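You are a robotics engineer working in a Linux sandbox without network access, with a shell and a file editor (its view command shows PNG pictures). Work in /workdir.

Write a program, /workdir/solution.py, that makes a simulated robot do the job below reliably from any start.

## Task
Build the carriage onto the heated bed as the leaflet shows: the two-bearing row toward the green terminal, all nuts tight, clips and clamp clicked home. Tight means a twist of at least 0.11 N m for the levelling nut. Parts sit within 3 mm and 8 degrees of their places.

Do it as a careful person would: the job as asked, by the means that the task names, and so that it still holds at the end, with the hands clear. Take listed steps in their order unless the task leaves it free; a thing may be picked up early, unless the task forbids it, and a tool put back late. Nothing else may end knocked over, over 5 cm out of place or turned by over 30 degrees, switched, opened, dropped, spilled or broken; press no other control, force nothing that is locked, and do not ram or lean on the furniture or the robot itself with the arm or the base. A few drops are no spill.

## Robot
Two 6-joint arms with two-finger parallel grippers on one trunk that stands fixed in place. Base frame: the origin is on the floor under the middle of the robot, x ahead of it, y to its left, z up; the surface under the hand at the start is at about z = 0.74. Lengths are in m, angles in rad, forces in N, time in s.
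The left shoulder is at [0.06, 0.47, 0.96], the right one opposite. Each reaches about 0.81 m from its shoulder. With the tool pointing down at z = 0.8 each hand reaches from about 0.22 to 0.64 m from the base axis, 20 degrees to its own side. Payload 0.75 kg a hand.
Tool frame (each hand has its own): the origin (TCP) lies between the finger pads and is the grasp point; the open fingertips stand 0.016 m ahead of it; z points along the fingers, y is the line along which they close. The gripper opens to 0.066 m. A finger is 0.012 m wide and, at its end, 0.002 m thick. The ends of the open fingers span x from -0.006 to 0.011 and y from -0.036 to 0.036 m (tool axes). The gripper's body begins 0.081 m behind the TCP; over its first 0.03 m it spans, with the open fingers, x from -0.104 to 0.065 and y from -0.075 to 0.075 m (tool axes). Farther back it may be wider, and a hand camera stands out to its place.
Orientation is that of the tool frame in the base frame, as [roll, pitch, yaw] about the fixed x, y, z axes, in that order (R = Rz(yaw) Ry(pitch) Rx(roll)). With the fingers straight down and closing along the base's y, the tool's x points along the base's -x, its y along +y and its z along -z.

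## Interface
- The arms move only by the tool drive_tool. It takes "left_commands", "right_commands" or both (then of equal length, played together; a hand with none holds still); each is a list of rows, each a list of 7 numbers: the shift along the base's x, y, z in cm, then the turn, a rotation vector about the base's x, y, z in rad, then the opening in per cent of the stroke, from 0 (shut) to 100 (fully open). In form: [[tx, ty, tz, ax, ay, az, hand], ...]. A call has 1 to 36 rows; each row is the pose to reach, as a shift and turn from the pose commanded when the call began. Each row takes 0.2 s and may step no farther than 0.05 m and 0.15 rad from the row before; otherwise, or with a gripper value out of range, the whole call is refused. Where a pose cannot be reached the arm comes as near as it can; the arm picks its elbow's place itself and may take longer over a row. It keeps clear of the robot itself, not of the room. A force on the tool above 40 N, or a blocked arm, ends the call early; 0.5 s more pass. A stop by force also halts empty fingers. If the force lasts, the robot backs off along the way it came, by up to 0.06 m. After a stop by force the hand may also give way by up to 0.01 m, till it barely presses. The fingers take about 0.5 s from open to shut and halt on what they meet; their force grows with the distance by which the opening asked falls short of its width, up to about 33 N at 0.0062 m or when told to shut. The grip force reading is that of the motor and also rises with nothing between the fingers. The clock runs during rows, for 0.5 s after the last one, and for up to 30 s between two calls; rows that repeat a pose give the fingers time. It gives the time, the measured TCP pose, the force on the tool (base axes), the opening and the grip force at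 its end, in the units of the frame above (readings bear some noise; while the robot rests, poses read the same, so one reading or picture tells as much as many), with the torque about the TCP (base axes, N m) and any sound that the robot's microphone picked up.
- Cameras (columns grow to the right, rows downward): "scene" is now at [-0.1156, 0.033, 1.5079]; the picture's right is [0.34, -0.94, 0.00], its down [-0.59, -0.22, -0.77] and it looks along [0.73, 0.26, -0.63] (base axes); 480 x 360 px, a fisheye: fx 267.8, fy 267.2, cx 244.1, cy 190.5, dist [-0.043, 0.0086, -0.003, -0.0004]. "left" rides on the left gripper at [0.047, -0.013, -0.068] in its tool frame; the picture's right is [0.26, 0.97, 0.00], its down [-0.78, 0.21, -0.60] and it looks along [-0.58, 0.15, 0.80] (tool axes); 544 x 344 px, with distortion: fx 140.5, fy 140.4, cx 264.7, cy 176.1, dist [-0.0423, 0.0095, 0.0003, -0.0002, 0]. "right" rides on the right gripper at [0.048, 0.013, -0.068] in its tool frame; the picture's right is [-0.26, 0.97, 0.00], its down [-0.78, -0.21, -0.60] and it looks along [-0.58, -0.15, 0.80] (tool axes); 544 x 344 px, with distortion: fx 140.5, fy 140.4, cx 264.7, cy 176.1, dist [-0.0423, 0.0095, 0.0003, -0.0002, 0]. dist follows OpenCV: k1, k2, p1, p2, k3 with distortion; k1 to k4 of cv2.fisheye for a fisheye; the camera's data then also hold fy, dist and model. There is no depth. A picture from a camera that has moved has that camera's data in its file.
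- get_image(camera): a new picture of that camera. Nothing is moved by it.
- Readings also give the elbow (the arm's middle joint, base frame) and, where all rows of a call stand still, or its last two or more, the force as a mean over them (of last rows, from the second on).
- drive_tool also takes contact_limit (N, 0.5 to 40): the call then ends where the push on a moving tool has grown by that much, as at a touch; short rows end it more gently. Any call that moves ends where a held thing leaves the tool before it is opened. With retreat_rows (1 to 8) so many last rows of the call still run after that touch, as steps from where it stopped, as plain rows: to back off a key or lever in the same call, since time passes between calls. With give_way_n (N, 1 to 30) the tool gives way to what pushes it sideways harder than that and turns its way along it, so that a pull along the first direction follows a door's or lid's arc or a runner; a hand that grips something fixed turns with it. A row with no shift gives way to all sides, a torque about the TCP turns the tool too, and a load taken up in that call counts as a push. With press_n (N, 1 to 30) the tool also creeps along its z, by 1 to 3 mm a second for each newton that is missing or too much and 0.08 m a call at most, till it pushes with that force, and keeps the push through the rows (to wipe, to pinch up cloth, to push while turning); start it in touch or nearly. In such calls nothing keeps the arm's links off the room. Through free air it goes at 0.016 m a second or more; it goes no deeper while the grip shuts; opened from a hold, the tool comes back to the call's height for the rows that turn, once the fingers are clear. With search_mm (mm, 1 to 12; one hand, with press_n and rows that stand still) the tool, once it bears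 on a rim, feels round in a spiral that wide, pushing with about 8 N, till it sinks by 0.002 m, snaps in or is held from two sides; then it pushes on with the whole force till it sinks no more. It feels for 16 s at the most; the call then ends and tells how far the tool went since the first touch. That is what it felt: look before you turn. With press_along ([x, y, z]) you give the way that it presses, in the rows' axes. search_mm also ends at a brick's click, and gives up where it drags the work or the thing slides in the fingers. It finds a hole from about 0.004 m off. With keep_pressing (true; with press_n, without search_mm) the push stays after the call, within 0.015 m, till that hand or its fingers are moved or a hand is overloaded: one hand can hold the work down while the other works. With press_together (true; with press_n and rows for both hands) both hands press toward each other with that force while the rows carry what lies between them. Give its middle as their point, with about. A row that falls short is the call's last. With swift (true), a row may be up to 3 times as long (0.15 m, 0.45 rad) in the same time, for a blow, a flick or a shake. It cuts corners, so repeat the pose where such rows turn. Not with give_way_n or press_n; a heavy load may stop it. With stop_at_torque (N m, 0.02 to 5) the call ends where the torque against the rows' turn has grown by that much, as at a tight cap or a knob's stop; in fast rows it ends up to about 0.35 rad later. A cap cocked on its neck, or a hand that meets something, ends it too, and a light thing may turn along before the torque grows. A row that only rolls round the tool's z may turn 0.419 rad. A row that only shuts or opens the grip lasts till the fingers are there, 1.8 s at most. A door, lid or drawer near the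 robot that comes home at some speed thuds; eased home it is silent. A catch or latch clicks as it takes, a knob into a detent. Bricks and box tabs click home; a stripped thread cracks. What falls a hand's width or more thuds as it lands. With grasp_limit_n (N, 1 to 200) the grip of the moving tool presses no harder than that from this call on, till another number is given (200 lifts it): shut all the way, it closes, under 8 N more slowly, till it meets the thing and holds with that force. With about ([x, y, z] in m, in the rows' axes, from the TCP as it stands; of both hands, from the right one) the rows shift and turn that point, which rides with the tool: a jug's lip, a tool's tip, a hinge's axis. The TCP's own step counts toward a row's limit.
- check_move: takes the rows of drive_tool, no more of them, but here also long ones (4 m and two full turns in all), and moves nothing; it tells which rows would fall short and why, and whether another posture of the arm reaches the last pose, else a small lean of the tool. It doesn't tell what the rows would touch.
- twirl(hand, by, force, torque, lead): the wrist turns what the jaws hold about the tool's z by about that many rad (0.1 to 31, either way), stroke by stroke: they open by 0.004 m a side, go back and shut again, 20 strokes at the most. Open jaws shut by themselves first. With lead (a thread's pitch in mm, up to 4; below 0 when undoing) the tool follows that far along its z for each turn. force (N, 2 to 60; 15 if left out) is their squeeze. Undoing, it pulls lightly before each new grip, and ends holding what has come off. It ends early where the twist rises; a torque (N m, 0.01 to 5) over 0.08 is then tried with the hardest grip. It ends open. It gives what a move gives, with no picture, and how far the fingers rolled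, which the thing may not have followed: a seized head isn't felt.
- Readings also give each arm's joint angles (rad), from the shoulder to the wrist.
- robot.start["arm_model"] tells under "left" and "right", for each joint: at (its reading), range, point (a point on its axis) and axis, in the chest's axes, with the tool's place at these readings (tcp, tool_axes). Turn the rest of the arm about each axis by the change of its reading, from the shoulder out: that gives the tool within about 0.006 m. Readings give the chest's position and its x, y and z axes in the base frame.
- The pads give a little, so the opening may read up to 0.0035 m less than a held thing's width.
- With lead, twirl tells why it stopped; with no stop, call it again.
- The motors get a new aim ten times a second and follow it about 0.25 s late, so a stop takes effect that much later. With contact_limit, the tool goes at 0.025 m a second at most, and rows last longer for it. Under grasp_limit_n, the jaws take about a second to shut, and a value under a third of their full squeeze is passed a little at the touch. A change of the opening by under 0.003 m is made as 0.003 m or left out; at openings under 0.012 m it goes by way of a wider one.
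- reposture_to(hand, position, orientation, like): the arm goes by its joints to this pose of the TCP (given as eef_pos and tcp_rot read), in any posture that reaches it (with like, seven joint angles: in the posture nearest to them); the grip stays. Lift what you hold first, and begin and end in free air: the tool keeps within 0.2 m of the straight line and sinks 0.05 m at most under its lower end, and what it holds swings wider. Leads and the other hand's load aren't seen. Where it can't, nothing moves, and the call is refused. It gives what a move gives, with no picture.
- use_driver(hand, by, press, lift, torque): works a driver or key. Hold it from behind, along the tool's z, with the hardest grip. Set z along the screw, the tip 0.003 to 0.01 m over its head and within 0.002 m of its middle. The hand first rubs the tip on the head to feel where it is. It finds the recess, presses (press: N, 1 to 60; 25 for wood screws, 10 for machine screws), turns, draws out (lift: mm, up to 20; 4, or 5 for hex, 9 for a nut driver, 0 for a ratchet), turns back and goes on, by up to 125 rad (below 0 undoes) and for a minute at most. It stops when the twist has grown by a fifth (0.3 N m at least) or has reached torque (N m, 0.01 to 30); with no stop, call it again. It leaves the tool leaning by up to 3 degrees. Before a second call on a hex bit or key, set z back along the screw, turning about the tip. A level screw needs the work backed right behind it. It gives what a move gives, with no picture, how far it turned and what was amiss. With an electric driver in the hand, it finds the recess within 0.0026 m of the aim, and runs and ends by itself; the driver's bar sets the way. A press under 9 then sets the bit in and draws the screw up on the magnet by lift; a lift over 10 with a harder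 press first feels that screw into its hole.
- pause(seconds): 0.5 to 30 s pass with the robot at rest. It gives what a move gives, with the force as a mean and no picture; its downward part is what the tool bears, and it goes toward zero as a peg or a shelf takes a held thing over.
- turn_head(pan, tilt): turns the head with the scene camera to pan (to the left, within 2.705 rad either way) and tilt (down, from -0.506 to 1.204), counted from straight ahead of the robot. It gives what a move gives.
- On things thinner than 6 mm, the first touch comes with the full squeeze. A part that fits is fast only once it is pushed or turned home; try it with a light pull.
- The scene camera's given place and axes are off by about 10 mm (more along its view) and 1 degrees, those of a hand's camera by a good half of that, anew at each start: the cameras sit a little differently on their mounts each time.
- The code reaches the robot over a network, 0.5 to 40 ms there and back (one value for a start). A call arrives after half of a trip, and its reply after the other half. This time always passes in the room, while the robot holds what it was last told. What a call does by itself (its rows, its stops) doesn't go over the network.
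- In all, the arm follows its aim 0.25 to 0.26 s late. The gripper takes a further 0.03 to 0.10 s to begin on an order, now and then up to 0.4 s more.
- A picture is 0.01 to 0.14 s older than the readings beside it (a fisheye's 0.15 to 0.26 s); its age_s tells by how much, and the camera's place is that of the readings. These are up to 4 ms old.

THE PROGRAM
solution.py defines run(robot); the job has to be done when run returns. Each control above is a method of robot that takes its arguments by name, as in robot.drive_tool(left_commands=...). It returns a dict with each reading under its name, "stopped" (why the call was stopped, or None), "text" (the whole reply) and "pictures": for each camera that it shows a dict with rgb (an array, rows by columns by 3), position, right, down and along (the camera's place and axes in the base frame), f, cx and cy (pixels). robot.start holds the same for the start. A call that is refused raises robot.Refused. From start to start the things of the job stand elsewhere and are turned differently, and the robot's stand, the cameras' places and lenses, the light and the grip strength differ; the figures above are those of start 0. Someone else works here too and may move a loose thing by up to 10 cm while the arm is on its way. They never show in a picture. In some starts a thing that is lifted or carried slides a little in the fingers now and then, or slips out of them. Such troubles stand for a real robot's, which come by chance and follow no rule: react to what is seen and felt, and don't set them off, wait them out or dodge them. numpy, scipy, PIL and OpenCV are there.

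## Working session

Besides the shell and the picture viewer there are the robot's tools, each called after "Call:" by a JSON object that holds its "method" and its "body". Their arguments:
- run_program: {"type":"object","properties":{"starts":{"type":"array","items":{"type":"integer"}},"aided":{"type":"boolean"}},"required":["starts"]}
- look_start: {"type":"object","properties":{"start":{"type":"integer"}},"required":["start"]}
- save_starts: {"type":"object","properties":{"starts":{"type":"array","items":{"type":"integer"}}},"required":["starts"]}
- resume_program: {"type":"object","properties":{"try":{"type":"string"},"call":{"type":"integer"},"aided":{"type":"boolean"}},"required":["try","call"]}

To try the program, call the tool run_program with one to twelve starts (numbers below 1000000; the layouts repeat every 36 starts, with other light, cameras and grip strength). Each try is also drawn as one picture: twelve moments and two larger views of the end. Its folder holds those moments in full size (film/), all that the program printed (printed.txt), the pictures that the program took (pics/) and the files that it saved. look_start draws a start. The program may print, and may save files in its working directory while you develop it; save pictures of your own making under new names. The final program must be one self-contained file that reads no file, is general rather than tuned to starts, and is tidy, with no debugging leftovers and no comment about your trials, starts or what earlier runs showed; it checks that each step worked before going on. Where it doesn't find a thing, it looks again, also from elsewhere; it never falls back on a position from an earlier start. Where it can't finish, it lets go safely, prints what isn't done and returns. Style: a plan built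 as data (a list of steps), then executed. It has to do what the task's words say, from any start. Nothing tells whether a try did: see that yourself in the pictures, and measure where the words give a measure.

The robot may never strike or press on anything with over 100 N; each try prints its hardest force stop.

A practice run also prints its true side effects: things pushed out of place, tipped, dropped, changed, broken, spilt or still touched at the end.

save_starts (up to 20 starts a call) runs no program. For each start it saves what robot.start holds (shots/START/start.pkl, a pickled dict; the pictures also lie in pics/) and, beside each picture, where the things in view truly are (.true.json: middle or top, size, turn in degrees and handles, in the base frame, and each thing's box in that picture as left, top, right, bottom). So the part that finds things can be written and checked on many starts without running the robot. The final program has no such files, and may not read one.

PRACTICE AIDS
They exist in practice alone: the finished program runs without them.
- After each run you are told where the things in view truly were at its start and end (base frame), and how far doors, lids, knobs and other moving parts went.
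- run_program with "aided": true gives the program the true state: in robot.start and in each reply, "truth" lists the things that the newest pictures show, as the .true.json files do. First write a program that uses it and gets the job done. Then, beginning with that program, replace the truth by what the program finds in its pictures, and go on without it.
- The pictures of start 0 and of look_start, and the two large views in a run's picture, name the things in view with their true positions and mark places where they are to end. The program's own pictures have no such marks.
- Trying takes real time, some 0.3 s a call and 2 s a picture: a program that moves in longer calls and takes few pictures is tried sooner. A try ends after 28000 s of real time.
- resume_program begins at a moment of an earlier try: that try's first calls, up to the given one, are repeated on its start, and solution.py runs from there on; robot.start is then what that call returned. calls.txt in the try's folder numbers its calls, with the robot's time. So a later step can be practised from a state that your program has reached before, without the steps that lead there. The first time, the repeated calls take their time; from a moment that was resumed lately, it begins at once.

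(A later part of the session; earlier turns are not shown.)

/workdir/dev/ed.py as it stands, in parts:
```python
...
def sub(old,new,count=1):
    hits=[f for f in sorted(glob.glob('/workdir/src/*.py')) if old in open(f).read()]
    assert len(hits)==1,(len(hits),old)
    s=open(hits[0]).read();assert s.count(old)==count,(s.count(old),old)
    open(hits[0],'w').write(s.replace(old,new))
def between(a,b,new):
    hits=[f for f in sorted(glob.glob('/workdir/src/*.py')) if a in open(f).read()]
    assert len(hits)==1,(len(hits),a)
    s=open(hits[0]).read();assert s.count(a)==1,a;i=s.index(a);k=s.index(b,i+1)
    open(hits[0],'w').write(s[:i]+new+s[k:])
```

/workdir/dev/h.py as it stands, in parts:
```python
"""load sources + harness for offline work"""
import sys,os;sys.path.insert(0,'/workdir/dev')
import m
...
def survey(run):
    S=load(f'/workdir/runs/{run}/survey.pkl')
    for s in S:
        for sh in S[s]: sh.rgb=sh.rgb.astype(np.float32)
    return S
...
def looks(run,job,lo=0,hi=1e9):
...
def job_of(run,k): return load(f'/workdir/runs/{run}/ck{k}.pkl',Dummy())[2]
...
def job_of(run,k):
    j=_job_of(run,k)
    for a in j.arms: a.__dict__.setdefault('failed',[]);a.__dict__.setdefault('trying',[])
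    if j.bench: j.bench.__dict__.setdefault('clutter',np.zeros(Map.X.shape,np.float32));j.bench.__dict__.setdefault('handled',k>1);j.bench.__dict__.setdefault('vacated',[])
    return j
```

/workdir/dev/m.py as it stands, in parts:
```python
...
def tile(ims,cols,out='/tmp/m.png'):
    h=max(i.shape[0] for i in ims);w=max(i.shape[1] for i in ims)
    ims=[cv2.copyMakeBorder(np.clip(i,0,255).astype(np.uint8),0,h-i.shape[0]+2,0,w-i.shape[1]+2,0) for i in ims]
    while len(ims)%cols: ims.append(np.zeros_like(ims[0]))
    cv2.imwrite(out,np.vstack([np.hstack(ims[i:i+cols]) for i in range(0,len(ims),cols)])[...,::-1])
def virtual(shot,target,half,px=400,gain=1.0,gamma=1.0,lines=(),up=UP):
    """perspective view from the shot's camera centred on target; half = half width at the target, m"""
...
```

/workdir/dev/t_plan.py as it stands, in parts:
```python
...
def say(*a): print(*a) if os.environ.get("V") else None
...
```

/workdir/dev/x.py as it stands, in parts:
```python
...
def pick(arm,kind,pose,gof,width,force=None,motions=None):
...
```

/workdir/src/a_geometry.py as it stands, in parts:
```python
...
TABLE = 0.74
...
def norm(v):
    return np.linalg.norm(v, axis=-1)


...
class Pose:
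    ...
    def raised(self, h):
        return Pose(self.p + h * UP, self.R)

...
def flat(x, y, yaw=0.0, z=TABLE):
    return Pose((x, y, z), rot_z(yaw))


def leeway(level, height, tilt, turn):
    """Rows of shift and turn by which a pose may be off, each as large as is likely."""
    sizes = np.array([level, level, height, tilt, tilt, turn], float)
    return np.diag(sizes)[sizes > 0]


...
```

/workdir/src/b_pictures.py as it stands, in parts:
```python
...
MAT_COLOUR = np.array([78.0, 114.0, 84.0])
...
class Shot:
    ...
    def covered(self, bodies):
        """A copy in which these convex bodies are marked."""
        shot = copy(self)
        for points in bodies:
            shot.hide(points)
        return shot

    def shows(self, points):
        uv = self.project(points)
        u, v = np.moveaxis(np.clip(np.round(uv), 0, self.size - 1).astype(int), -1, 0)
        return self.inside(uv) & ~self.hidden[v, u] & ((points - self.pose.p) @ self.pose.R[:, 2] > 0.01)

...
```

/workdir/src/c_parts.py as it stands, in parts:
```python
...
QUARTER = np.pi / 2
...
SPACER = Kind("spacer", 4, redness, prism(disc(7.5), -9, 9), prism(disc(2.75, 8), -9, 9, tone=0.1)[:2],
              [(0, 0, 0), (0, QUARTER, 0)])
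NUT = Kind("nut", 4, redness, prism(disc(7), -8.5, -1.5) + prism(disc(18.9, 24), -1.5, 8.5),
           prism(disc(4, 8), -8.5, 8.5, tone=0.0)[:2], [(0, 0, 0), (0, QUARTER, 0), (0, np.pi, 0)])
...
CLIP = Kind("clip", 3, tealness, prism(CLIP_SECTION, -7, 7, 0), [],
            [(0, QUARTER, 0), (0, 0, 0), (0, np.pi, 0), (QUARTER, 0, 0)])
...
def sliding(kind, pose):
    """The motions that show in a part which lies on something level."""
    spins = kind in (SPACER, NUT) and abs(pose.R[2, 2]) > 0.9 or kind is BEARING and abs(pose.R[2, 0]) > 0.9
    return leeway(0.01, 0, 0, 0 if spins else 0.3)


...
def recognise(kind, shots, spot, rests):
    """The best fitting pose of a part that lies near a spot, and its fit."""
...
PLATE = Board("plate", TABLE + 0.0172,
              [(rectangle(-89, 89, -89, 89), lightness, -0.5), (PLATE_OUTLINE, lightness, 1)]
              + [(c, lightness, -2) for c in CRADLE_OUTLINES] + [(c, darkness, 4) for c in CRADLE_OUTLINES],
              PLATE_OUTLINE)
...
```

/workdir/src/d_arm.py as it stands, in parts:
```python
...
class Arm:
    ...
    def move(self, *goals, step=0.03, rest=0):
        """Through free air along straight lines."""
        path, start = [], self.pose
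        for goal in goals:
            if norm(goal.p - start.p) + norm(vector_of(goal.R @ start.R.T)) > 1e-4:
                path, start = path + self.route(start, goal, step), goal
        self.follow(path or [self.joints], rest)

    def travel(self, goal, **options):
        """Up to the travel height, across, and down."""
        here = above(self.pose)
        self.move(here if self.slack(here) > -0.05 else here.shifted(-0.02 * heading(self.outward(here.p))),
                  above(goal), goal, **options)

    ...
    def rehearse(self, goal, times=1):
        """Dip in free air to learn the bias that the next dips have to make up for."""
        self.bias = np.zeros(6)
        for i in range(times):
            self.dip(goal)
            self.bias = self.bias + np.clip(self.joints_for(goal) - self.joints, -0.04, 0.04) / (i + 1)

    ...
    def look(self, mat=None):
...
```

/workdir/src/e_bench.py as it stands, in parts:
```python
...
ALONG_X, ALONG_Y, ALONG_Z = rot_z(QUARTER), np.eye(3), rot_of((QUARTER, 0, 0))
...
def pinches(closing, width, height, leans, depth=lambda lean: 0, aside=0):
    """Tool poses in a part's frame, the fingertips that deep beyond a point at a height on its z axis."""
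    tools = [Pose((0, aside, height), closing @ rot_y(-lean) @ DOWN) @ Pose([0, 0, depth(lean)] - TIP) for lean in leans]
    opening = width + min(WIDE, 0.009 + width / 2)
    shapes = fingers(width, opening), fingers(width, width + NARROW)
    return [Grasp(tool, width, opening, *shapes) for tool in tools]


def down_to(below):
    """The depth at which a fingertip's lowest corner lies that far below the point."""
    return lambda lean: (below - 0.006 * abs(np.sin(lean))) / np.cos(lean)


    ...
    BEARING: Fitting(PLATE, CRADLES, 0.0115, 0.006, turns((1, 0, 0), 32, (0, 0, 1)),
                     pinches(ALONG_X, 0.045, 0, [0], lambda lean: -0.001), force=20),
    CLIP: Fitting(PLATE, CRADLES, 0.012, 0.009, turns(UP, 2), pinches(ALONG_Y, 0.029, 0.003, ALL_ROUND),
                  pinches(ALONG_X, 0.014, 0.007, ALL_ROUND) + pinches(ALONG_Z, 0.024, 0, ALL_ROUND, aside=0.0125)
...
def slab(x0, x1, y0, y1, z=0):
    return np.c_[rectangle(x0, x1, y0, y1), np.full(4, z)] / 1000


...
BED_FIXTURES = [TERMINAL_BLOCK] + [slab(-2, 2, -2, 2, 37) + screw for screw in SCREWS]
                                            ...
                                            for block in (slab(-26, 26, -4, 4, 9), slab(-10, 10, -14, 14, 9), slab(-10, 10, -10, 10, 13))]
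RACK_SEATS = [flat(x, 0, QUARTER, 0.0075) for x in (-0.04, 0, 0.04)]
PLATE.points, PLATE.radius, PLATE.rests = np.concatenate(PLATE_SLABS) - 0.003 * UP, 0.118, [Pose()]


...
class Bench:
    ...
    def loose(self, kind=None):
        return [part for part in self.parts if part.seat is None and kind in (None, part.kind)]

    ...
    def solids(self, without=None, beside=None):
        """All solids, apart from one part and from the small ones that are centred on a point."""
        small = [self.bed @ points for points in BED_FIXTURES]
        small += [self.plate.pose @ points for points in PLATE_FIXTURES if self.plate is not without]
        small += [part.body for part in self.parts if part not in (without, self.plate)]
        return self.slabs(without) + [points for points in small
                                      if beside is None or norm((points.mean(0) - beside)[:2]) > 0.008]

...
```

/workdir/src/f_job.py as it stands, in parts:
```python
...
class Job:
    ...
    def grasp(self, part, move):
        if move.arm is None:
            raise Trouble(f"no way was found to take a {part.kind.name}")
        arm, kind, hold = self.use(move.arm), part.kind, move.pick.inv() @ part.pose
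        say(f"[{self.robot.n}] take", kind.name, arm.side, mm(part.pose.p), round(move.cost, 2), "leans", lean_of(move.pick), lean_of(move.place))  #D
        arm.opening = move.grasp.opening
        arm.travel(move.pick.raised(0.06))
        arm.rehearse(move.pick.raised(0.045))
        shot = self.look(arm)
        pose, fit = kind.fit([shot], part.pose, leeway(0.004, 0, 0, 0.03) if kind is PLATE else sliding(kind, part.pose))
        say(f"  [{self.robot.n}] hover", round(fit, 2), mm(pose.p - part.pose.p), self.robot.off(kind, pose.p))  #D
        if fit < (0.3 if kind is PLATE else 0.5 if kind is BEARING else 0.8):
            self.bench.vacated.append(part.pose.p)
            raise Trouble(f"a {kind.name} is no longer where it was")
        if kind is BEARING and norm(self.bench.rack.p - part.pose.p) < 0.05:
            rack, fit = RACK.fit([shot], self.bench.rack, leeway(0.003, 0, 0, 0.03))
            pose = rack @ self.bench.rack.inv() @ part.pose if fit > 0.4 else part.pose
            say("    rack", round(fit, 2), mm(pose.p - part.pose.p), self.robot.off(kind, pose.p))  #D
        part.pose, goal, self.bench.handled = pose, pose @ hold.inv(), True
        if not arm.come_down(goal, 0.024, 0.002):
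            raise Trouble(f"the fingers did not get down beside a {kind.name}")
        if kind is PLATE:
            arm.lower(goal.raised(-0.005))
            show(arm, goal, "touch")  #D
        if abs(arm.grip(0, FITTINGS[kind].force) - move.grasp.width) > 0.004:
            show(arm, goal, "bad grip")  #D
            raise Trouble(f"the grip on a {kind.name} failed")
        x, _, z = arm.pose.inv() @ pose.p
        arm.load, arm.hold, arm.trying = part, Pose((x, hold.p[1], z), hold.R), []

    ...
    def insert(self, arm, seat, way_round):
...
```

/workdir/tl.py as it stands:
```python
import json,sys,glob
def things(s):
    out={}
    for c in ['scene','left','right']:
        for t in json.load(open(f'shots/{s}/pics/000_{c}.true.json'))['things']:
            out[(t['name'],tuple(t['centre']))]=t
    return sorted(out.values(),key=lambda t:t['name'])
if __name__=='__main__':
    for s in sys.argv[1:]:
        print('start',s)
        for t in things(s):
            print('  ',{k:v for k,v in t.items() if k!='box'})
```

View /tmp/m.png

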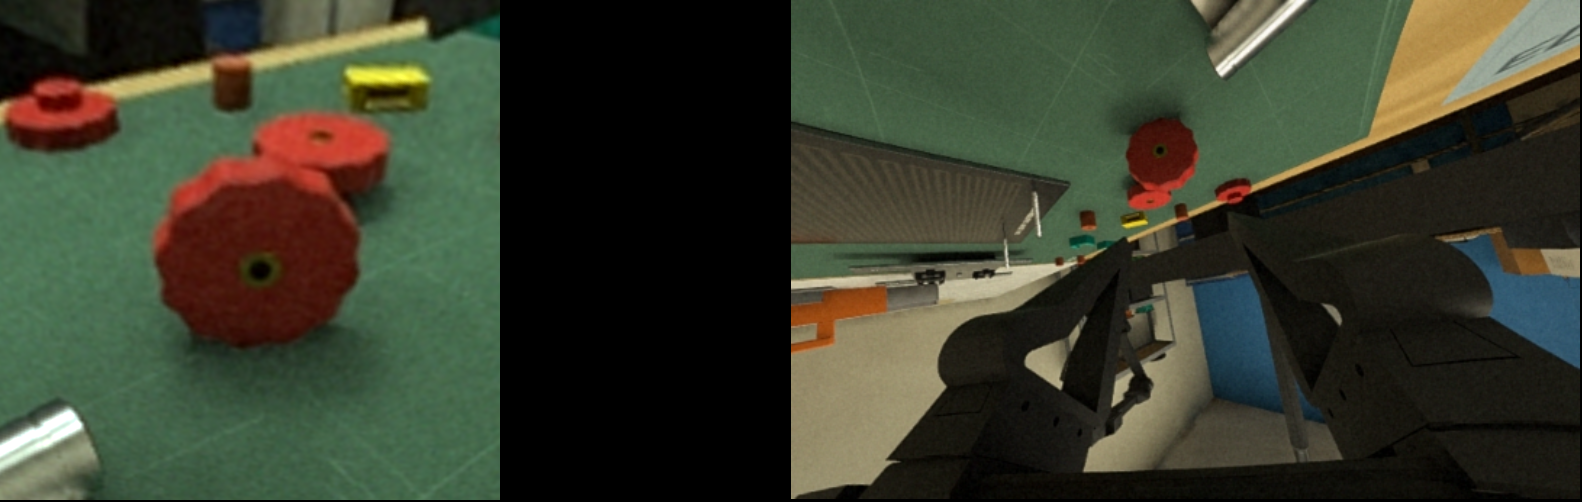

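```bash
cd /workdir && cat dev/ed.py; sleep 330; cat /tmp/plan_a.txt /tmp/plan_b.txt | cut -c1-260
```

```text
import glob
def sub(old,new,count=1):
    hits=[f for f in sorted(glob.glob('/workdir/src/*.py')) if old in open(f).read()]
    assert len(hits)==1,(len(hits),old)
    s=open(hits[0]).read();assert s.count(old)==count,(s.count(old),old)
    open(hits[0],'w').write(s.replace(old,new))
def between(a,b,new):
    hits=[f for f in sorted(glob.glob('/workdir/src/*.py')) if a in open(f).read()]
    assert len(hits)==1,(len(hits),a)
    s=open(hits[0]).read();assert s.count(a)==1,a;i=s.index(a);k=s.index(b,i+1)
    open(hits[0],'w').write(s[:i]+new+s[k:])
0 bed->0.37,-0.01,d1 r0.559 5s c0.1 c0.1 c0.2 c0.2 |spac . . . . |plat l0.4(-0.1,-0.1) |nut . . . . |bear . . . |clip . . *l1.6(0.0,0.0) . |clam *l2.9(0.0,0.0) *l1.9(-0.7,0.9) l0.4(-0.2,-0.2) 20s
1 bed->0.34,0.10,d-1 r0.562 5s c0.2 c0.2 c0.2 c0.2 |spac . . . . |plat l0.4(-0.1,-0.1) |nut . . . . |bear . . . |clip . . . |clam *l2.4(0.9,-0.7) l0.3(-0.2,-0.2) 12s
2 bed->0.37,0.00,d-1 r0.562 4s c0.1 c0.2 |spac . . . . |plat l0.4(-0.1,-0.1) |nut . . . . |bear . . . |clip . . *r3.7(0.2,0.2) . |clam *l2.2(0.9,-0.7) l0.3(-0.2,-0.2) 14s
3 bed->0.39,0.00,d0 r0.566 3s c0.2 c0.3 c0.1 c0.2 c0.1 c0.2 |spac . . . . |plat l0.4(-0.0,-0.0) |nut . . . . |bear . . . |clip . *r1.8(-0.0,-0.0) . *l1.7(0.0,0.0) . |clam *l2.1(0.9,-0.7) l0.2(-0.0,0.0) 16s
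4 bed->0.35,0.05,d0 r0.576 5s c0.1 c0.2 c0.1 c0.2 |spac . . . . |plat l0.4(-0.1,-0.1) |nut . . . . |bear . . *r1.4(0.0,0.0) . |clip . *l1.8(-0.0,-0.0) . *l1.9(-0.0,-0.0) . |clam *r3.0(0.2,0.2) *r2.0(0.9,-0.7) r0.3(-0.2,-0.2) 21s
5 bed->0.38,0.01,d2 r0.566 3s c0.1 c0.1 c0.2 c0.2 c0.1 c0.2 |spac . . . . |plat l0.4(-0.1,-0.1) |nut . . . . |bear . . . |clip . . *r1.7(0.0,0.0) . |clam *r2.0(0.9,-0.7) r0.3(-0.2,-0.2) 18s
6 bed->0.38,-0.13,d5 r0.565 5s c0.0 c0.3 c0.2 c0.1 |spac . . . . |plat l2.1(-0.5,-0.5) |nut . . . . |bear . . . |clip . l1.6(-0.7,0.9) *r1.7(-0.0,-0.0) . |clam *l2.1(-0.7,0.9) r0.3(-0.2,-0.2) 22s
7 bed->0.38,0.04,d-13 r0.560 4s c0.0 c0.1 c0.1 c0.1 |spac . . . . |plat l0.4(-0.1,-0.1) |nut . . . . |bear . . *r1.6(0.0,0.0) . |clip . . *r1.7(0.0,0.0) . |clam *r3.0(0.0,0.0) *r2.0(0.9,-0.7) l0.5(-0.4,-0.4) 18s
8 bed->0.38,-0.02,d7 r0.563 6s c0.1 c0.1 c0.1 c0.1 |spac . . . . |plat l0.4(-0.1,-0.1) |nut . . . . |bear . . . |clip *l2.1(-0.0,-0.0) . *r1.6(0.0,0.0) . *r1.7(0.0,0.0) . |clam *l2.8(-0.0,0.0) *l1.8(0.9,-0.7) l0.3(-0.2,-0.2) 28s
9 bed->0.33,0.06,d-3 r0.562 5s c0.1 c0.2 |spac . . . . |plat l0.4(-0.1,-0.1) |nut . . . . |bear . . . |clip . *l2.0(-0.2,-0.2) . *r2.0(-0.2,-0.2) . |clam *r1.9(0.9,-0.7) r0.3(-0.2,-0.2) 17s
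10 bed->0.38,0.01,d2 r0.561 3s c0.1 c0.1 c0.1 c0.1 c0.1 |spac . . . . |plat l0.4(-0.1,-0.1) |nut . . . . |bear . . . |clip . . *r3.0(-0.6,-0.6) *r1.6(-0.7,0.9) . |clam *l1.9(-0.7,0.9) l0.3(-0.2,-0.2) 17s
11 bed->0.39,0.00,d-2 r0.566 4s c0.2 c0.1 c0.1 c0.1 c0.2 |spac . . . . |plat l0.4(-0.1,-0.1) |nut . . . . |bear . . . |clip . . *r1.7(-0.0,-0.0) . |clam *l2.0(0.9,-0.7) l0.3(-0.2,-0.2) 14s
12 bed->0.39,-0.01,d5 r0.569 5s c0.2 c0.2 c0.1 c0.2 |spac . . . . |plat l0.4(-0.1,-0.1) |nut . . . . |bear . . . |clip . . *l2.7(0.0,0.0) *l1.7(-0.7,0.9) . |clam *l3.1(0.0,0.0) *l2.1(-0.7,0.9) l0.5(-0.0,0.0) 20s
13 bed->0.40,0.02,d2 r0.587 1s c0.3 c0.1 c0.2 c0.3 c0.2 |spac . . . . |plat l0.4(-0.1,-0.1) |nut . . . . |bear . . . |clip . *l2.4(0.0,0.0) . *r1.7(0.0,0.0) . |clam *l1.9(0.9,-0.7) l0.3(-0.2,-0.2) 12s
14 bed->0.39,0.00,d-8 r0.566 3s c0.1 c0.1 c0.1 c0.1 |spac . . . . |plat l0.4(-0.1,-0.1) |nut . . . . |bear . . . |clip . . *r2.4(-0.6,-0.6) . |clam *r1.9(0.9,-0.7) r0.3(-0.2,-0.2) 11s
15 bed->0.39,0.00,d-1 r0.566 4s c0.1 |spac . . . . |plat l0.4(-0.0,-0.0) |nut . . . . |bear . . . |clip . . *r2.4(0.4,0.4) . |clam *l2.1(-0.7,0.9) l0.3(-0.2,-0.2) 11s
16 bed->0.38,0.01,d-6 r0.561 4s c0.1 c0.2 c0.1 |spac . . . . |plat l0.4(-0.1,-0.1) |nut . . . . |bear . . . |clip . . *r2.1(0.4,0.4) . |clam *r2.8(-0.0,-0.0) *r1.8(-0.7,0.9) r0.3(-0.2,-0.2) 18s
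17 bed->0.37,-0.01,d2 r0.559 5s c0.1 c0.2 c0.1 c0.1 c0.1 |spac . . . . |plat l0.8(-0.3,-0.3) |nut . . . . |bear . . . |clip . . *r1.7(-0.0,-0.0) . |clam *l1.8(0.9,-0.7) l0.3(-0.2,-0.2) 20s
18 bed->0.39,0.00,d1 r0.566 6s c0.1 c0.1 c0.1 c0.1 |spac . . . . |plat l0.4(-0.1,-0.1) |nut . . . . |bear . . . |clip . . . |clam *l1.9(0.9,-0.7) l0.3(-0.2,-0.2) 16s
19 bed->0.34,0.04,d0 r0.562 6s c0.1 c0.1 c0.2 c0.2 |spac . . . . |plat l0.4(-0.1,-0.1) |nut . . . . |bear . . . |clip . *r1.7(0.0,0.0) . *l2.3(-0.4,-0.4) . |clam *l2.3(0.9,-0.7) l0.3(-0.2,-0.2) 18s
20 bed->0.35,-0.06,d-1 r0.565 5s c0.2 c0.2 |spac . . . . |plat l0.5(-0.1,-0.1) |nut . . . . |bear . . . |clip *r1.7(-0.0,-0.0) . *l1.9(0.0,0.0) . *l1.8(0.0,0.0) . |clam *l3.0(0.0,0.0) *l2.1(-0.7,0.9) r0.5(-0.4,-0.4) 25s
21 bed->0.36,-0.01,d-1 r0.552 4s c0.2 c0.3 c0.1 c0.1 c0.2 |spac . . . . |plat l0.5(-0.1,-0.1) |nut . . . r1.5(-0.7,-0.7) |bear . . . |clip . *l1.7(0.0,0.0) . *r1.8(-0.0,-0.0) . |clam *l2.9(0.0,0.0) *l1.9(0.9,-0.7) l0.3(-0.2,-0.2) 20s
22 bed->0.39,0.01,d-5 r0.569 3s c0.1 c0.1 c0.1 |spac . . . . |plat l0.4(-0.1,-0.1) |nut . . . . |bear . . . |clip . . . |clam *l2.1(0.9,-0.7) l0.3(-0.2,-0.2) 11s
23 bed->0.39,0.03,d-13 r0.568 4s c0.1 c0.1 c0.2 c0.1 c0.2 |spac . . . . |plat l0.4(-0.1,-0.1) |nut . . . . |bear . . TROUBLE no way was found to move a bearing 12s
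24 bed->0.41,0.02,d8 r0.584 1s c0.1 c0.1 |spac . . . . |plat l0.6(-0.1,-0.1) |nut . . . . |bear . . . |clip . *l2.7(-0.0,-0.0) . *r2.9(0.2,0.2) r1.8(0.9,-0.7) |clam *l2.4(-0.7,0.9) l0.4(-0.0,-0.0) 14s
25 bed->0.37,0.00,d23 r0.562 4s c0.2 c0.2 c0.2 |spac . . . . |plat l0.4(-0.1,-0.1) |nut . . . . |bear . . . |clip . *r1.8(0.0,0.0) . *l1.9(0.4,0.4) . |clam *l2.8(0.0,0.0) *l1.8(-0.7,0.9) l0.3(-0.2,-0.2) 22s
26 bed->0.39,0.00,d0 r0.566 5s c0.1 c0.1 c0.1 c0.1 |spac . . . . |plat l0.4(-0.1,-0.1) |nut . . . . |bear . . . |clip . . *l1.8(0.0,0.0) . |clam *l2.8(-0.0,0.0) l2.1(-0.7,0.9) 23s
27 bed->0.36,-0.02,d-8 r0.570 5s c0.1 c0.1 |spac . . . . |plat l0.4(-0.1,-0.1) |nut . . . . |bear . . . |clip . . . |clam *r1.8(-0.7,0.9) r0.3(-0.2,-0.2) 11s
28 bed->0.39,0.00,d-3 r0.566 4s c0.1 c0.1 c0.1 c0.1 c0.1 c0.2 |spac . . . . |plat l0.4(-0.1,-0.1) |nut . . . . |bear . . . |clip . . *r1.9(-0.4,-0.4) . |clam *l2.8(0.0,0.0) l2.1(-0.7,0.9) 21s
29 bed->0.39,0.00,d-1 r0.566 4s c0.2 c0.2 |spac . . . . |plat l0.4(-0.1,-0.1) |nut . . . . |bear . . . |clip . *r1.9(0.4,0.4) . *r1.8(0.0,0.0) . |clam *r2.4(0.9,-0.7) r0.3(-0.2,-0.2) 16s
30 bed->0.39,0.00,d2 r0.566 5s c0.1 c0.1 c0.1 c0.2 |spac . . . . |plat l0.4(-0.0,-0.0) |nut . . . . |bear . . . |clip . . *l1.7(-0.0,-0.0) . |clam *l2.7(0.0,0.0) *l1.7(0.9,-0.7) l0.2(-0.0,0.0) 19s
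31 bed->0.37,0.01,d3 r0.559 3s c0.2 c0.1 c0.1 c0.1 |spac . . . . |plat l0.4(-0.1,-0.1) |nut . . . . |bear . . . |clip . . *r1.7(0.0,0.0) . |clam *r2.9(0.0,0.0) *r1.8(-0.7,0.9) r0.2(-0.0,-0.0) 16s
32 bed->0.38,0.02,d-1 r0.564 5s c0.1 c0.1 |spac . . . . |plat l0.4(-0.1,-0.1) |nut . . . . |bear . . . |clip r1.8(0.9,-0.7) *r2.2(-0.0,-0.0) . *r2.6(0.0,0.0) *r1.6(0.9,-0.7) . |clam *l2.0(0.9,-0.7) l0.4(-0.2,-0.2) 23s
33 bed->0.38,0.00,d11 r0.569 3s c0.1 c0.1 c0.2 |spac . . . . |plat l0.4(-0.0,-0.0) |nut . . . . |bear . . . |clip *l2.5(-0.0,-0.0) . *r1.7(-0.2,-0.2) . *r2.0(0.4,0.4) . |clam *l1.9(0.9,-0.7) l0.3(-0.2,-0.2) 20s
34 bed->0.37,0.01,d0 r0.559 5s c0.2 c0.2 c0.2 |spac . . . . |plat l0.4(-0.1,-0.1) |nut . . . . |bear . . . |clip . *r2.0(-0.2,-0.2) . *r2.5(0.6,0.6) . |clam *l2.4(0.9,-0.7) l0.3(-0.2,-0.2) 20s
35 bed->0.39,0.00,d-1 r0.566 4s c0.1 c0.1 c0.1 c0.2 c0.1 |spac . . . . |plat l0.4(-0.1,-0.1) |nut . . . . |bear . . . |clip . *r2.3(0.2,0.2) . *l1.7(0.0,0.0) . |clam *r2.0(0.9,-0.7) r0.3(-0.2,-0.2) 22s
```

```bash
cd /workdir && for d in runs/04[0-6]_*; do n=$(grep -c "take bearing" $d/say.txt 2>/dev/null); [ "${n:-0}" -gt 3 ] && echo $d $n; done; grep -n -A7 "take bearing" runs/046_start7/say.txt | cut -c1-150 | tail -n 42
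```

```text
runs/044_start1 6
runs/044_start8 11
runs/045_start16 4
runs/045_start19 7
runs/045_start22 8
runs/046_start23 4
runs/046_start7 4
321:[834] take bearing right [ 460.1 -228.1  752. ] 0.08 leans 0.0 -0.2
322-  [837] hover 0.9 [-1.1 -0.7  0. ] T[7 0 0]t90
323-    rack 0.56 [-0.3 -0.3  0. ] T[ 6 -1  0]t90
324-  [838] down r miss [ 0.4 -0.7 -0.4] 0.6 F [0.4 0.4 2.9] w 0.0598
325-  [842] base plate 0 [10 16] 1.0 [-0.4 -1.   0. ] 0.16 T[ 5 -1  5]
326-  [845] tap [0. 0.] h 3.2 xy [-0.5  0.7] F 3.4 G[0 1 4] t90 y-15
327-  [846] tap [ 0.2 -0.6] h 3.2 xy [0.6 0.1] F 2.8 G[2 1 4] t90 y-14
328-  [847] tap [-0.3 -1.1] h 0.9 xy [ 0.1 -0.1] F 0.4 G[1 1 2] t90 y-14
--
331:[850] take bearing right [ 380.5 -219.9  752. ] 0.08 leans 0.0 -0.2
332-  [853] hover 0.9 [-0.6 -0.5  0. ] T[ 4 -1  0]t90
333-    rack 0.59 [-1.6 -0.6  0. ] T[5 0 0]t90
334-  [854] down r miss [ 0.3  0.6 -0.2] 0.3 F [ 1.  -0.6  2.7] w 0.0601
335-  [861] base plate 1.2 [18 20] 0.78 [0.  0.2 0. ] -0.21 T[ 5 -2  5]
336-  [864] tap [0. 0.] h 1.4 xy [ 1.7 -0.3] F -0.2 G[0 2 2] t90 y-16
337-  [867] seated bearing 0.82 [0.3 0.1 0. ] G[1 1 1] t90 y-15
338-== 17 lay in bearing 3 call 867 t 1343 real 1927
339:[867] take bearing right [ 420.3 -224.   752. ] 1.55 leans 0.0 0.0
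340-  [870] hover 0.89 [-2.3 -1.5  0. ] T[5 0 0]t90
341-    rack 0.78 [-3.6 -1.3  0. ] T[ 6 -1  0]t90
342-  [871] down r miss [-0.7  0.8 -1.4] 0.3 F [ 0.6 -0.4  2.9] w 0.0601
343-  [876] set down r miss [ 0.2 -0.7 -0.5] 0.4 F [0.6 0.9 2.3] w 0.0442
344:[880] take bearing left [329.8 -99.3 747.5] 0.45 leans 0.39 -0.2
345-  [883] hover 0.96 [ 0.4 -1.6  0. ] T[5 0 0]t90
346-  [884] down l miss [ 0.2 -0.5  0.7] 0.5 F [-6.6 11.9  3.2] w 0.0598
347-  [891] base plate 1.2 [18 18] 0.89 [-0.  -0.6  0. ] 0.24 T[ 5 -1  5]
348-  [894] tap [0. 0.] h 2.9 xy [-0.1 -0.3] F 2.4 G[2 0 4] t90 y-16
349-  [897] seated bearing 0.85 [-0.7 -0.8  0. ] G[0 0 1] t90 y-15
350-== 18 click home clip 1 call 897 t 1395 real 1987
351-[897] take clip left [402.7 270.2 747. ] 0.62 leans 0.85 -0.72
```

```bash
cd /workdir && cp -r src src_bak4 && cat > /tmp/e1.py <<'E'
import sys;sys.path.insert(0,'/workdir/dev')
from ed import *
sub('''                     pinches(ALONG_X, 0.045, 0, [0], lambda lean: -0.001), force=20),''',
'''                     pinches(ALONG_X, 0.045, 0, [0], lambda lean: -0.001),
                     pinches(ALONG_Y, 0.015, 0, [0, 0.3, 0.6, 0.85], down_to(0.004)), force=20),''')
sub('''    def shows(self, points):''','''    def without(self, bodies):
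        """A copy in which these convex bodies are marked and painted over."""
        shot = self.covered(bodies)
        shot.rgb = np.where((shot.hidden & ~self.hidden)[..., None], MAT_COLOUR.astype(np.float32), self.rgb)
        return shot

    def shows(self, points):''')
between('''        arm.opening = move.grasp.opening
        arm.travel(move.pick.raised(0.06))''','''        say(f"  [{self.robot.n}] hover"''','''        arm.opening, arm.trying = move.grasp.opening, [move.pick]
        arm.travel(move.pick.raised(0.06))
        arm.rehearse(move.pick.raised(0.045))
        shot = self.look(arm)
        if kind is PLATE:
            pose, fit = PLATE.fit([shot], part.pose, leeway(0.004, 0, 0, 0.03))
        else:
            alike = [other.body for other in self.bench.loose() if other is not part and other.kind in (NUT, SPACER, CLIP)]
            pose, fit = kind.fit([shot.without(alike)], part.pose, sliding(kind, part.pose))
''')
E
python3 /tmp/e1.py && cat > /tmp/t1.py <<'E'
import sys;sys.path.insert(0,'/workdir/dev')
from h import *
job=job_of('048_start28',3)
L=looks('048_start28',job,256,256);sh=L[256]
spot=np.array([0.4009,-0.1412,TABLE])
o=[p.body for p in job.bench.loose() if p.kind in (NUT,SPACER,CLIP) and norm(p.pose.p[:2]-[0.4511,-0.1213])>0.01]
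p,f=recognise(NUT,[sh],spot,NUT.rests[1:2]);print(p.p,f)
print(NUT.fit([sh.without(o)],p,sliding(NUT,p))[1],NUT.fit([sh.without(o)],p,sliding(NUT,p))[0].p)
E
python3 /tmp/t1.py; (python3 dev/t_plan.py 4 7 > /tmp/plan_a.txt 2>&1 &) ; python3 dev/t_plan.py 23 24 1; cat /tmp/plan_a.txt
```

```text
[ 0.3983 -0.1375  0.7589] 0.7417616848631515
0.9642985190346467 [ 0.3998 -0.1396  0.7589]
23 bed->0.39,0.03,d-13 r0.568 5s c0.1 c0.1 c0.2 c0.1 c0.2 |spac . . . . |plat l0.4(-0.1,-0.1) |nut . . . . |bear . . *l1.8(0.3,0.3) . |clip . *r1.8(0.0,0.0) . *r2.1(-0.0,-0.0) . |clam *r2.6(0.9,-0.7) r0.4(-0.2,-0.2) 26s
24 bed->0.41,0.02,d8 r0.584 1s c0.1 c0.1 |spac . . . . |plat l0.6(-0.1,-0.1) |nut . . . . |bear . . . |clip . *l2.7(-0.0,-0.0) . *r2.9(0.2,0.2) r1.8(0.9,-0.7) |clam *l2.4(-0.7,0.9) l0.4(-0.0,-0.0) 13s
1 bed->0.34,0.10,d-1 r0.562 5s c0.2 c0.2 c0.2 c0.2 |spac . . . . |plat l0.4(-0.1,-0.1) |nut . . . . |bear . . . |clip . . . |clam *l2.4(0.9,-0.7) l0.3(-0.2,-0.2) 13s
4 bed->0.35,0.05,d0 r0.576 6s c0.1 c0.2 c0.1 c0.2 |spac . . . . |plat l0.4(-0.1,-0.1) |nut . . . . |bear . . *r1.4(0.0,0.0) . |clip . *l1.8(-0.0,-0.0) . *l1.9(-0.0,-0.0) . |clam *r3.0(0.2,0.2) *r2.0(0.9,-0.7) r0.3(-0.2,-0.2) 27s
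7 bed->0.38,0.04,d-13 r0.560 3s c0.0 c0.1 c0.1 c0.1 |spac . . . . |plat l0.4(-0.1,-0.1) |nut . . . . |bear . . *r1.6(0.0,0.0) . |clip . . *r1.7(0.0,0.0) . |clam *r3.0(0.0,0.0) *r2.0(0.9,-0.7) l0.5(-0.4,-0.4) 16s
```

```bash
cd /workdir && cat > /tmp/t1.py <<'E'
import sys;sys.path.insert(0,'/workdir/dev')
from h import *
job=job_of('046_start7',15)
L=looks('046_start7',job,830,875)
r=job.bench.rack
ims=[virtual(L[n],r.p+[0,0,0.005],0.075,520,gain=1.0) for n in (837,853,870)]
S=survey('046_start7');sh=sorted(S['right'],key=lambda s:norm(s.pose.p-r.p))
ims+=[virtual(s,r.p+[0,0,0.005],0.075,520) for s in sh[:3]]
tile(ims,3)
E
python3 /tmp/t1.py
```

```text
(no output)
```

View /tmp/m.png

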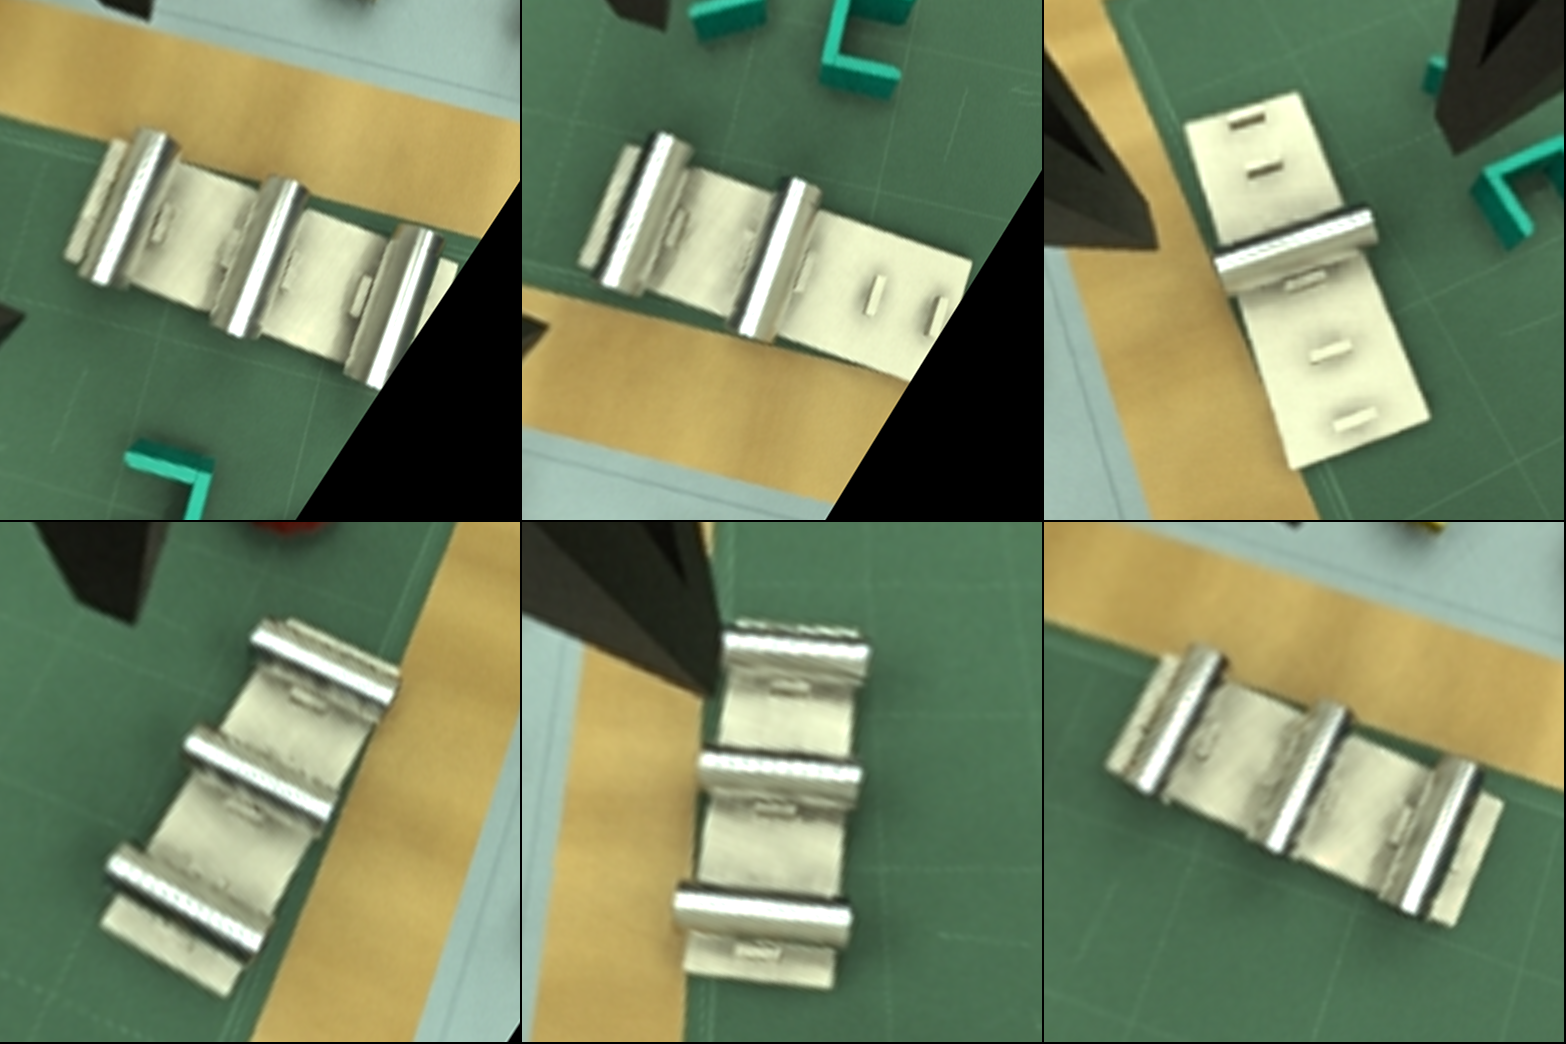

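```bash
cd /workdir && cat > /tmp/e1.py <<'E'
import sys;sys.path.insert(0,'/workdir/dev')
from ed import *
sub('''RACK_SEATS = [flat(x, 0, QUARTER, 0.0075) for x in (-0.04, 0, 0.04)]
''','''RACK_SEATS = [flat(x, 0, QUARTER, 0.0075) for x in (-0.04, 0, 0.04)]
RACK_RIBS = [seat @ slab(-6, 6, y - 3, y + 3) for seat in RACK_SEATS for y in (-11, 11)]
''')
sub('''        small = [self.bed @ points for points in BED_FIXTURES]
''','''        small = [self.bed @ points for points in BED_FIXTURES] + [self.rack @ points for points in RACK_RIBS]
''')
E
python3 /tmp/e1.py; (python3 dev/t_plan.py 4 7 > /tmp/plan_a.txt 2>&1 &) ; python3 dev/t_plan.py 23 24 1; cat /tmp/plan_a.txt
```

```text
23 bed->0.39,0.03,d-13 r0.568 5s c0.1 c0.1 c0.2 c0.1 c0.2 |spac . . . . |plat l0.4(-0.1,-0.1) |nut . . . . |bear . . *r3.2(0.0,0.0) *r2.2(0.6,0.6) . |clip . *r1.8(0.0,0.0) . *r2.1(-0.0,-0.0) . |clam *r2.6(0.9,-0.7) r0.4(-0.2,-0.2) 27s
24 bed->0.41,0.02,d8 r0.584 1s c0.1 c0.1 |spac . . . . |plat l0.6(-0.1,-0.1) |nut . . . . |bear . . . |clip . *l2.7(-0.0,-0.0) . *r2.9(0.2,0.2) r1.8(0.9,-0.7) |clam *l2.4(-0.7,0.9) l0.4(-0.0,-0.0) 17s
1 bed->0.34,0.10,d-1 r0.562 6s c0.2 c0.2 c0.2 c0.2 |spac . . . . |plat l0.4(-0.1,-0.1) |nut . . . . |bear . . . |clip . . . |clam *l2.4(0.9,-0.7) l0.3(-0.2,-0.2) 15s
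4 bed->0.35,0.05,d0 r0.576 6s c0.1 c0.2 c0.1 c0.2 |spac . . . . |plat l0.4(-0.1,-0.1) |nut . . . . |bear . . *r1.4(0.0,0.0) . |clip . *l1.8(-0.0,-0.0) . *l1.9(-0.0,-0.0) . |clam *r3.1(0.2,0.2) *r2.1(-0.7,0.9) r0.3(-0.2,-0.2) 27s
7 bed->0.38,0.04,d-13 r0.560 5s c0.0 c0.1 c0.1 c0.1 |spac . . . . |plat l0.4(-0.1,-0.1) |nut . . . . |bear . . *r1.6(0.0,0.0) . |clip . . *r1.7(0.0,0.0) . |clam *r3.0(0.0,0.0) *l2.0(0.9,-0.7) l0.4(-0.2,-0.2) 22s
```

```bash
cd /workdir && grep -H "TROUBLE" runs/04[0-6]_*/say.txt | sed 's/runs.//; s/.say.txt//' | cut -c1-150; grep -H "heard\|thud\|  ! " runs/04[4-6]_*/say.txt | grep -vi "snap\|click" | sed 's/runs.//; s/.say.txt//' | cut -c1-170
```

```text
044_start1:TROUBLE [99] draw the bed within reach: a spacer is no longer where it was
044_start13:TROUBLE [88] draw the bed within reach: a spacer is no longer where it was
044_start13:TROUBLE [465] put on nut 4: a nut did not go onto its seat
044_start2:TROUBLE [77] draw the bed within reach: a nut is no longer where it was
044_start2:TROUBLE [716] click home clip 2: no clip is in sight
044_start2:TROUBLE [792] click home clip 2: no clip is in sight
044_start2:TROUBLE [868] click home clip 2: no clip is in sight
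044_start2:TROUBLE [944] click home clip 2: no clip is in sight
044_start3:TROUBLE [77] draw the bed within reach: a nut is no longer where it was
044_start7:TROUBLE [402] put on nut 4: a nut did not go onto its seat
044_start7:TROUBLE [499] put on nut 4: the bed is no longer where it was
044_start7:TROUBLE [596] put on nut 4: the bed is no longer where it was
044_start7:TROUBLE [695] put on nut 4: the bed is no longer where it was
044_start8:TROUBLE [633] lay in bearing 1: stopped in row 3 (right hand): the held thing left the tool; the commanded pose is now the measured one
044_start8:TROUBLE [725] lay in bearing 1: the hand is held off the seat of a bearing
044_start8:TROUBLE [873] lay in bearing 2: a bearing did not go onto its seat
044_start8:TROUBLE [970] lay in bearing 2: the hand is held off the seat of a bearing
044_start8:TROUBLE [1066] lay in bearing 2: the hand is held off the seat of a bearing
044_start8:TROUBLE [1173] lay in bearing 3: the grip on a bearing failed
044_start8:TROUBLE [1256] lay in bearing 3: the grip on a bearing failed
044_start8:TROUBLE [1339] lay in bearing 3: the grip on a bearing failed
044_start8:TROUBLE [1422] lay in bearing 3: the grip on a bearing failed
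044_start9:TROUBLE [282] put on nut 3: a nut is no longer where it was
044_start9:TROUBLE [385] put on nut 4: no way was found to move a nut
044_start9:TROUBLE [461] put on nut 4: no way was found to move a nut
044_start9:TROUBLE [537] put on nut 4: no way was found to move a nut
044_start9:TROUBLE [613] put on nut 4: no way was found to move a nut
045_start12:TROUBLE [77] draw the bed within reach: a spacer is no longer where it was
045_start15:TROUBLE [192] put on spacer 4: a spacer is no longer where it was
045_start15:TROUBLE [268] put on spacer 4: a spacer is no longer where it was
045_start15:TROUBLE [344] put on spacer 4: a spacer is no longer where it was
045_start15:TROUBLE [420] put on spacer 4: a spacer is no longer where it was
045_start15:TROUBLE [496] put on spacer 4: a spacer is no longer where it was
045_start16:TROUBLE [592] lay in bearing 1: a bearing did not go onto its seat
045_start18:TROUBLE [134] draw the bed within reach: the fingers did not get down beside a screw of the bed
045_start18:TROUBLE [224] draw the bed within reach: the grip on a screw of the bed failed
045_start18:TROUBLE [312] draw the bed within reach: the grip on a screw of the bed failed
045_start18:TROUBLE [399] draw the bed within reach: the grip on a screw of the bed failed
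045_start18:TROUBLE [489] draw the bed within reach: the grip on a screw of the bed failed
045_start19:TROUBLE [638] lay in bearing 1: a bearing did not go onto its seat
045_start19:TROUBLE [790] lay in bearing 2: a bearing did not go onto its seat
045_start19:TROUBLE [919] lay in bearing 2: a bearing did not go onto its seat
045_start19:TROUBLE [1032] lay in bearing 2: the hand is held off the seat of a bearing
045_start19:TROUBLE [1332] click home clip 2: a clip did not go onto its seat
045_start21:TROUBLE [222] put on spacer 1: a spacer did not go onto its seat
045_start22:TROUBLE [319] put on nut 3: a nut did not go onto its seat
045_start22:TROUBLE [774] lay in bearing 3: a bearing did not go onto its seat
045_start22:TROUBLE [879] lay in bearing 3: the grip on a bearing failed
045_start22:TROUBLE [960] lay in bearing 3: the grip on a bearing failed
045_start22:TROUBLE [1042] lay in bearing 3: the grip on a bearing failed
045_start22:TROUBLE [1123] lay in bearing 3: the grip on a bearing failed
045_start30:TROUBLE [107] draw the bed within reach: a spacer is no longer where it was
045_start30:TROUBLE [371] put on the plate: stopped in row 11 (left hand): the held thing left the tool; the commanded pose is now the measured one
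045_start30:TROUBLE [828] lay in bearing 1: stopped in row 4 (right hand): the held thing left the tool; the commanded pose is now the measured one
046_start15:TROUBLE [202] put on spacer 4: a spacer is no longer where it was
046_start15:TROUBLE [290] put on spacer 4: a spacer is no longer where it was
046_start15:TROUBLE [378] put on spacer 4: a spacer is no longer where it was
046_start15:TROUBLE [466] put on spacer 4: a spacer is no longer where it was
046_start15:TROUBLE [554] put on spacer 4: a spacer is no longer where it was
046_start18:TROUBLE [295] put on nut 3: the grip on a nut failed
046_start22:TROUBLE [614] lay in bearing 3: stopped in row 4 (right hand): the held thing left the tool; the commanded pose is now the measured one
046_start24:TROUBLE [180] put on spacer 2: the bed is no longer where it was
046_start24:TROUBLE [875] click home clip 3: no clip came to lie so that it could be mounted
046_start24:TROUBLE [1035] click home clip 3: no clip came to lie so that it could be mounted
046_start24:TROUBLE [1194] click home clip 3: no clip came to lie so that it could be mounted
046_start24:TROUBLE [1357] click home clip 3: no clip came to lie so that it could be mounted
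046_start24:TROUBLE [1516] click home clip 3: no clip came to lie so that it could be mounted
046_start25:TROUBLE [100] draw the bed within reach: a clip is no longer where it was
046_start25:TROUBLE [315] put on spacer 4: the bed is no longer where it was
046_start25:TROUBLE [438] put on the plate: stopped in row 5 (left hand): the held thing left the tool; the commanded pose is now the measured one
046_start27:TROUBLE [83] draw the bed within reach: a spacer is no longer where it was
046_start27:TROUBLE [360] put on the plate: a plate does not sit on its seat
046_start28:TROUBLE [138] draw the bed within reach: a spacer is no longer where it was
046_start28:TROUBLE [442] put on nut 2: stopped in row 10 (right hand): the held thing left the tool; the commanded pose is now the measured one
046_start28:TROUBLE [563] put on nut 4: no way was found to move a nut
046_start28:TROUBLE [661] put on nut 4: no way was found to move a nut
046_start28:TROUBLE [760] put on nut 4: no way was found to move a nut
046_start28:TROUBLE [842] put on nut 4: no way was found to move a nut
046_start28:TROUBLE [924] put on nut 4: no way was found to move a nut
046_start7:TROUBLE [453] tighten nut 3: a nut slipped from the fingers
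046_start7:TROUBLE [454] look over the table: stopped in row 1 (right hand): the held thing left the tool; the commanded pose is now the measured one
046_start7:TROUBLE [549] tighten nut 2: the plate is no longer where it was
046_start7:TROUBLE [642] draw the bed within reach: stopped in row 19 (right hand): the held thing left the tool; the commanded pose is now the measur
046_start7:TROUBLE [1077] click home the belt clamp: a clamp did not go onto its seat
046_start7:TROUBLE [1233] click home the belt clamp: a clamp did not go onto its seat
046_start8:TROUBLE [273] put on nut 1: a nut is no longer where it was
046_start9:TROUBLE [335] put on nut 4: a nut does not sit on its seat
046_start9:TROUBLE [802] click home clip 2: a clip did not go onto its seat
044_start8:   ! 633 stopped in row 3 (right hand): the held thing left the tool; the commanded pose is now the measured one None True
045_start12:   ! 769 None pop False
045_start22:   ! 713 None thud False
045_start30:   ! 371 stopped in row 11 (left hand): the held thing left the tool; the commanded pose is now the measured one None True
045_start30:   ! 828 stopped in row 4 (right hand): the held thing left the tool; the commanded pose is now the measured one None True
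046_start22:   ! 614 stopped in row 4 (right hand): the held thing left the tool; the commanded pose is now the measured one None True
046_start25:   ! 438 stopped in row 5 (left hand): the held thing left the tool; the commanded pose is now the measured one None True
046_start28:   ! 442 stopped in row 10 (right hand): the held thing left the tool; the commanded pose is now the measured one None True
046_start7:   ! 454 stopped in row 1 (right hand): the held thing left the tool; the commanded pose is now the measured one None True
046_start7:   ! 642 stopped in row 19 (right hand): the held thing left the tool; the commanded pose is now the measured one None True
046_start8:   ! 817 None pop False
```

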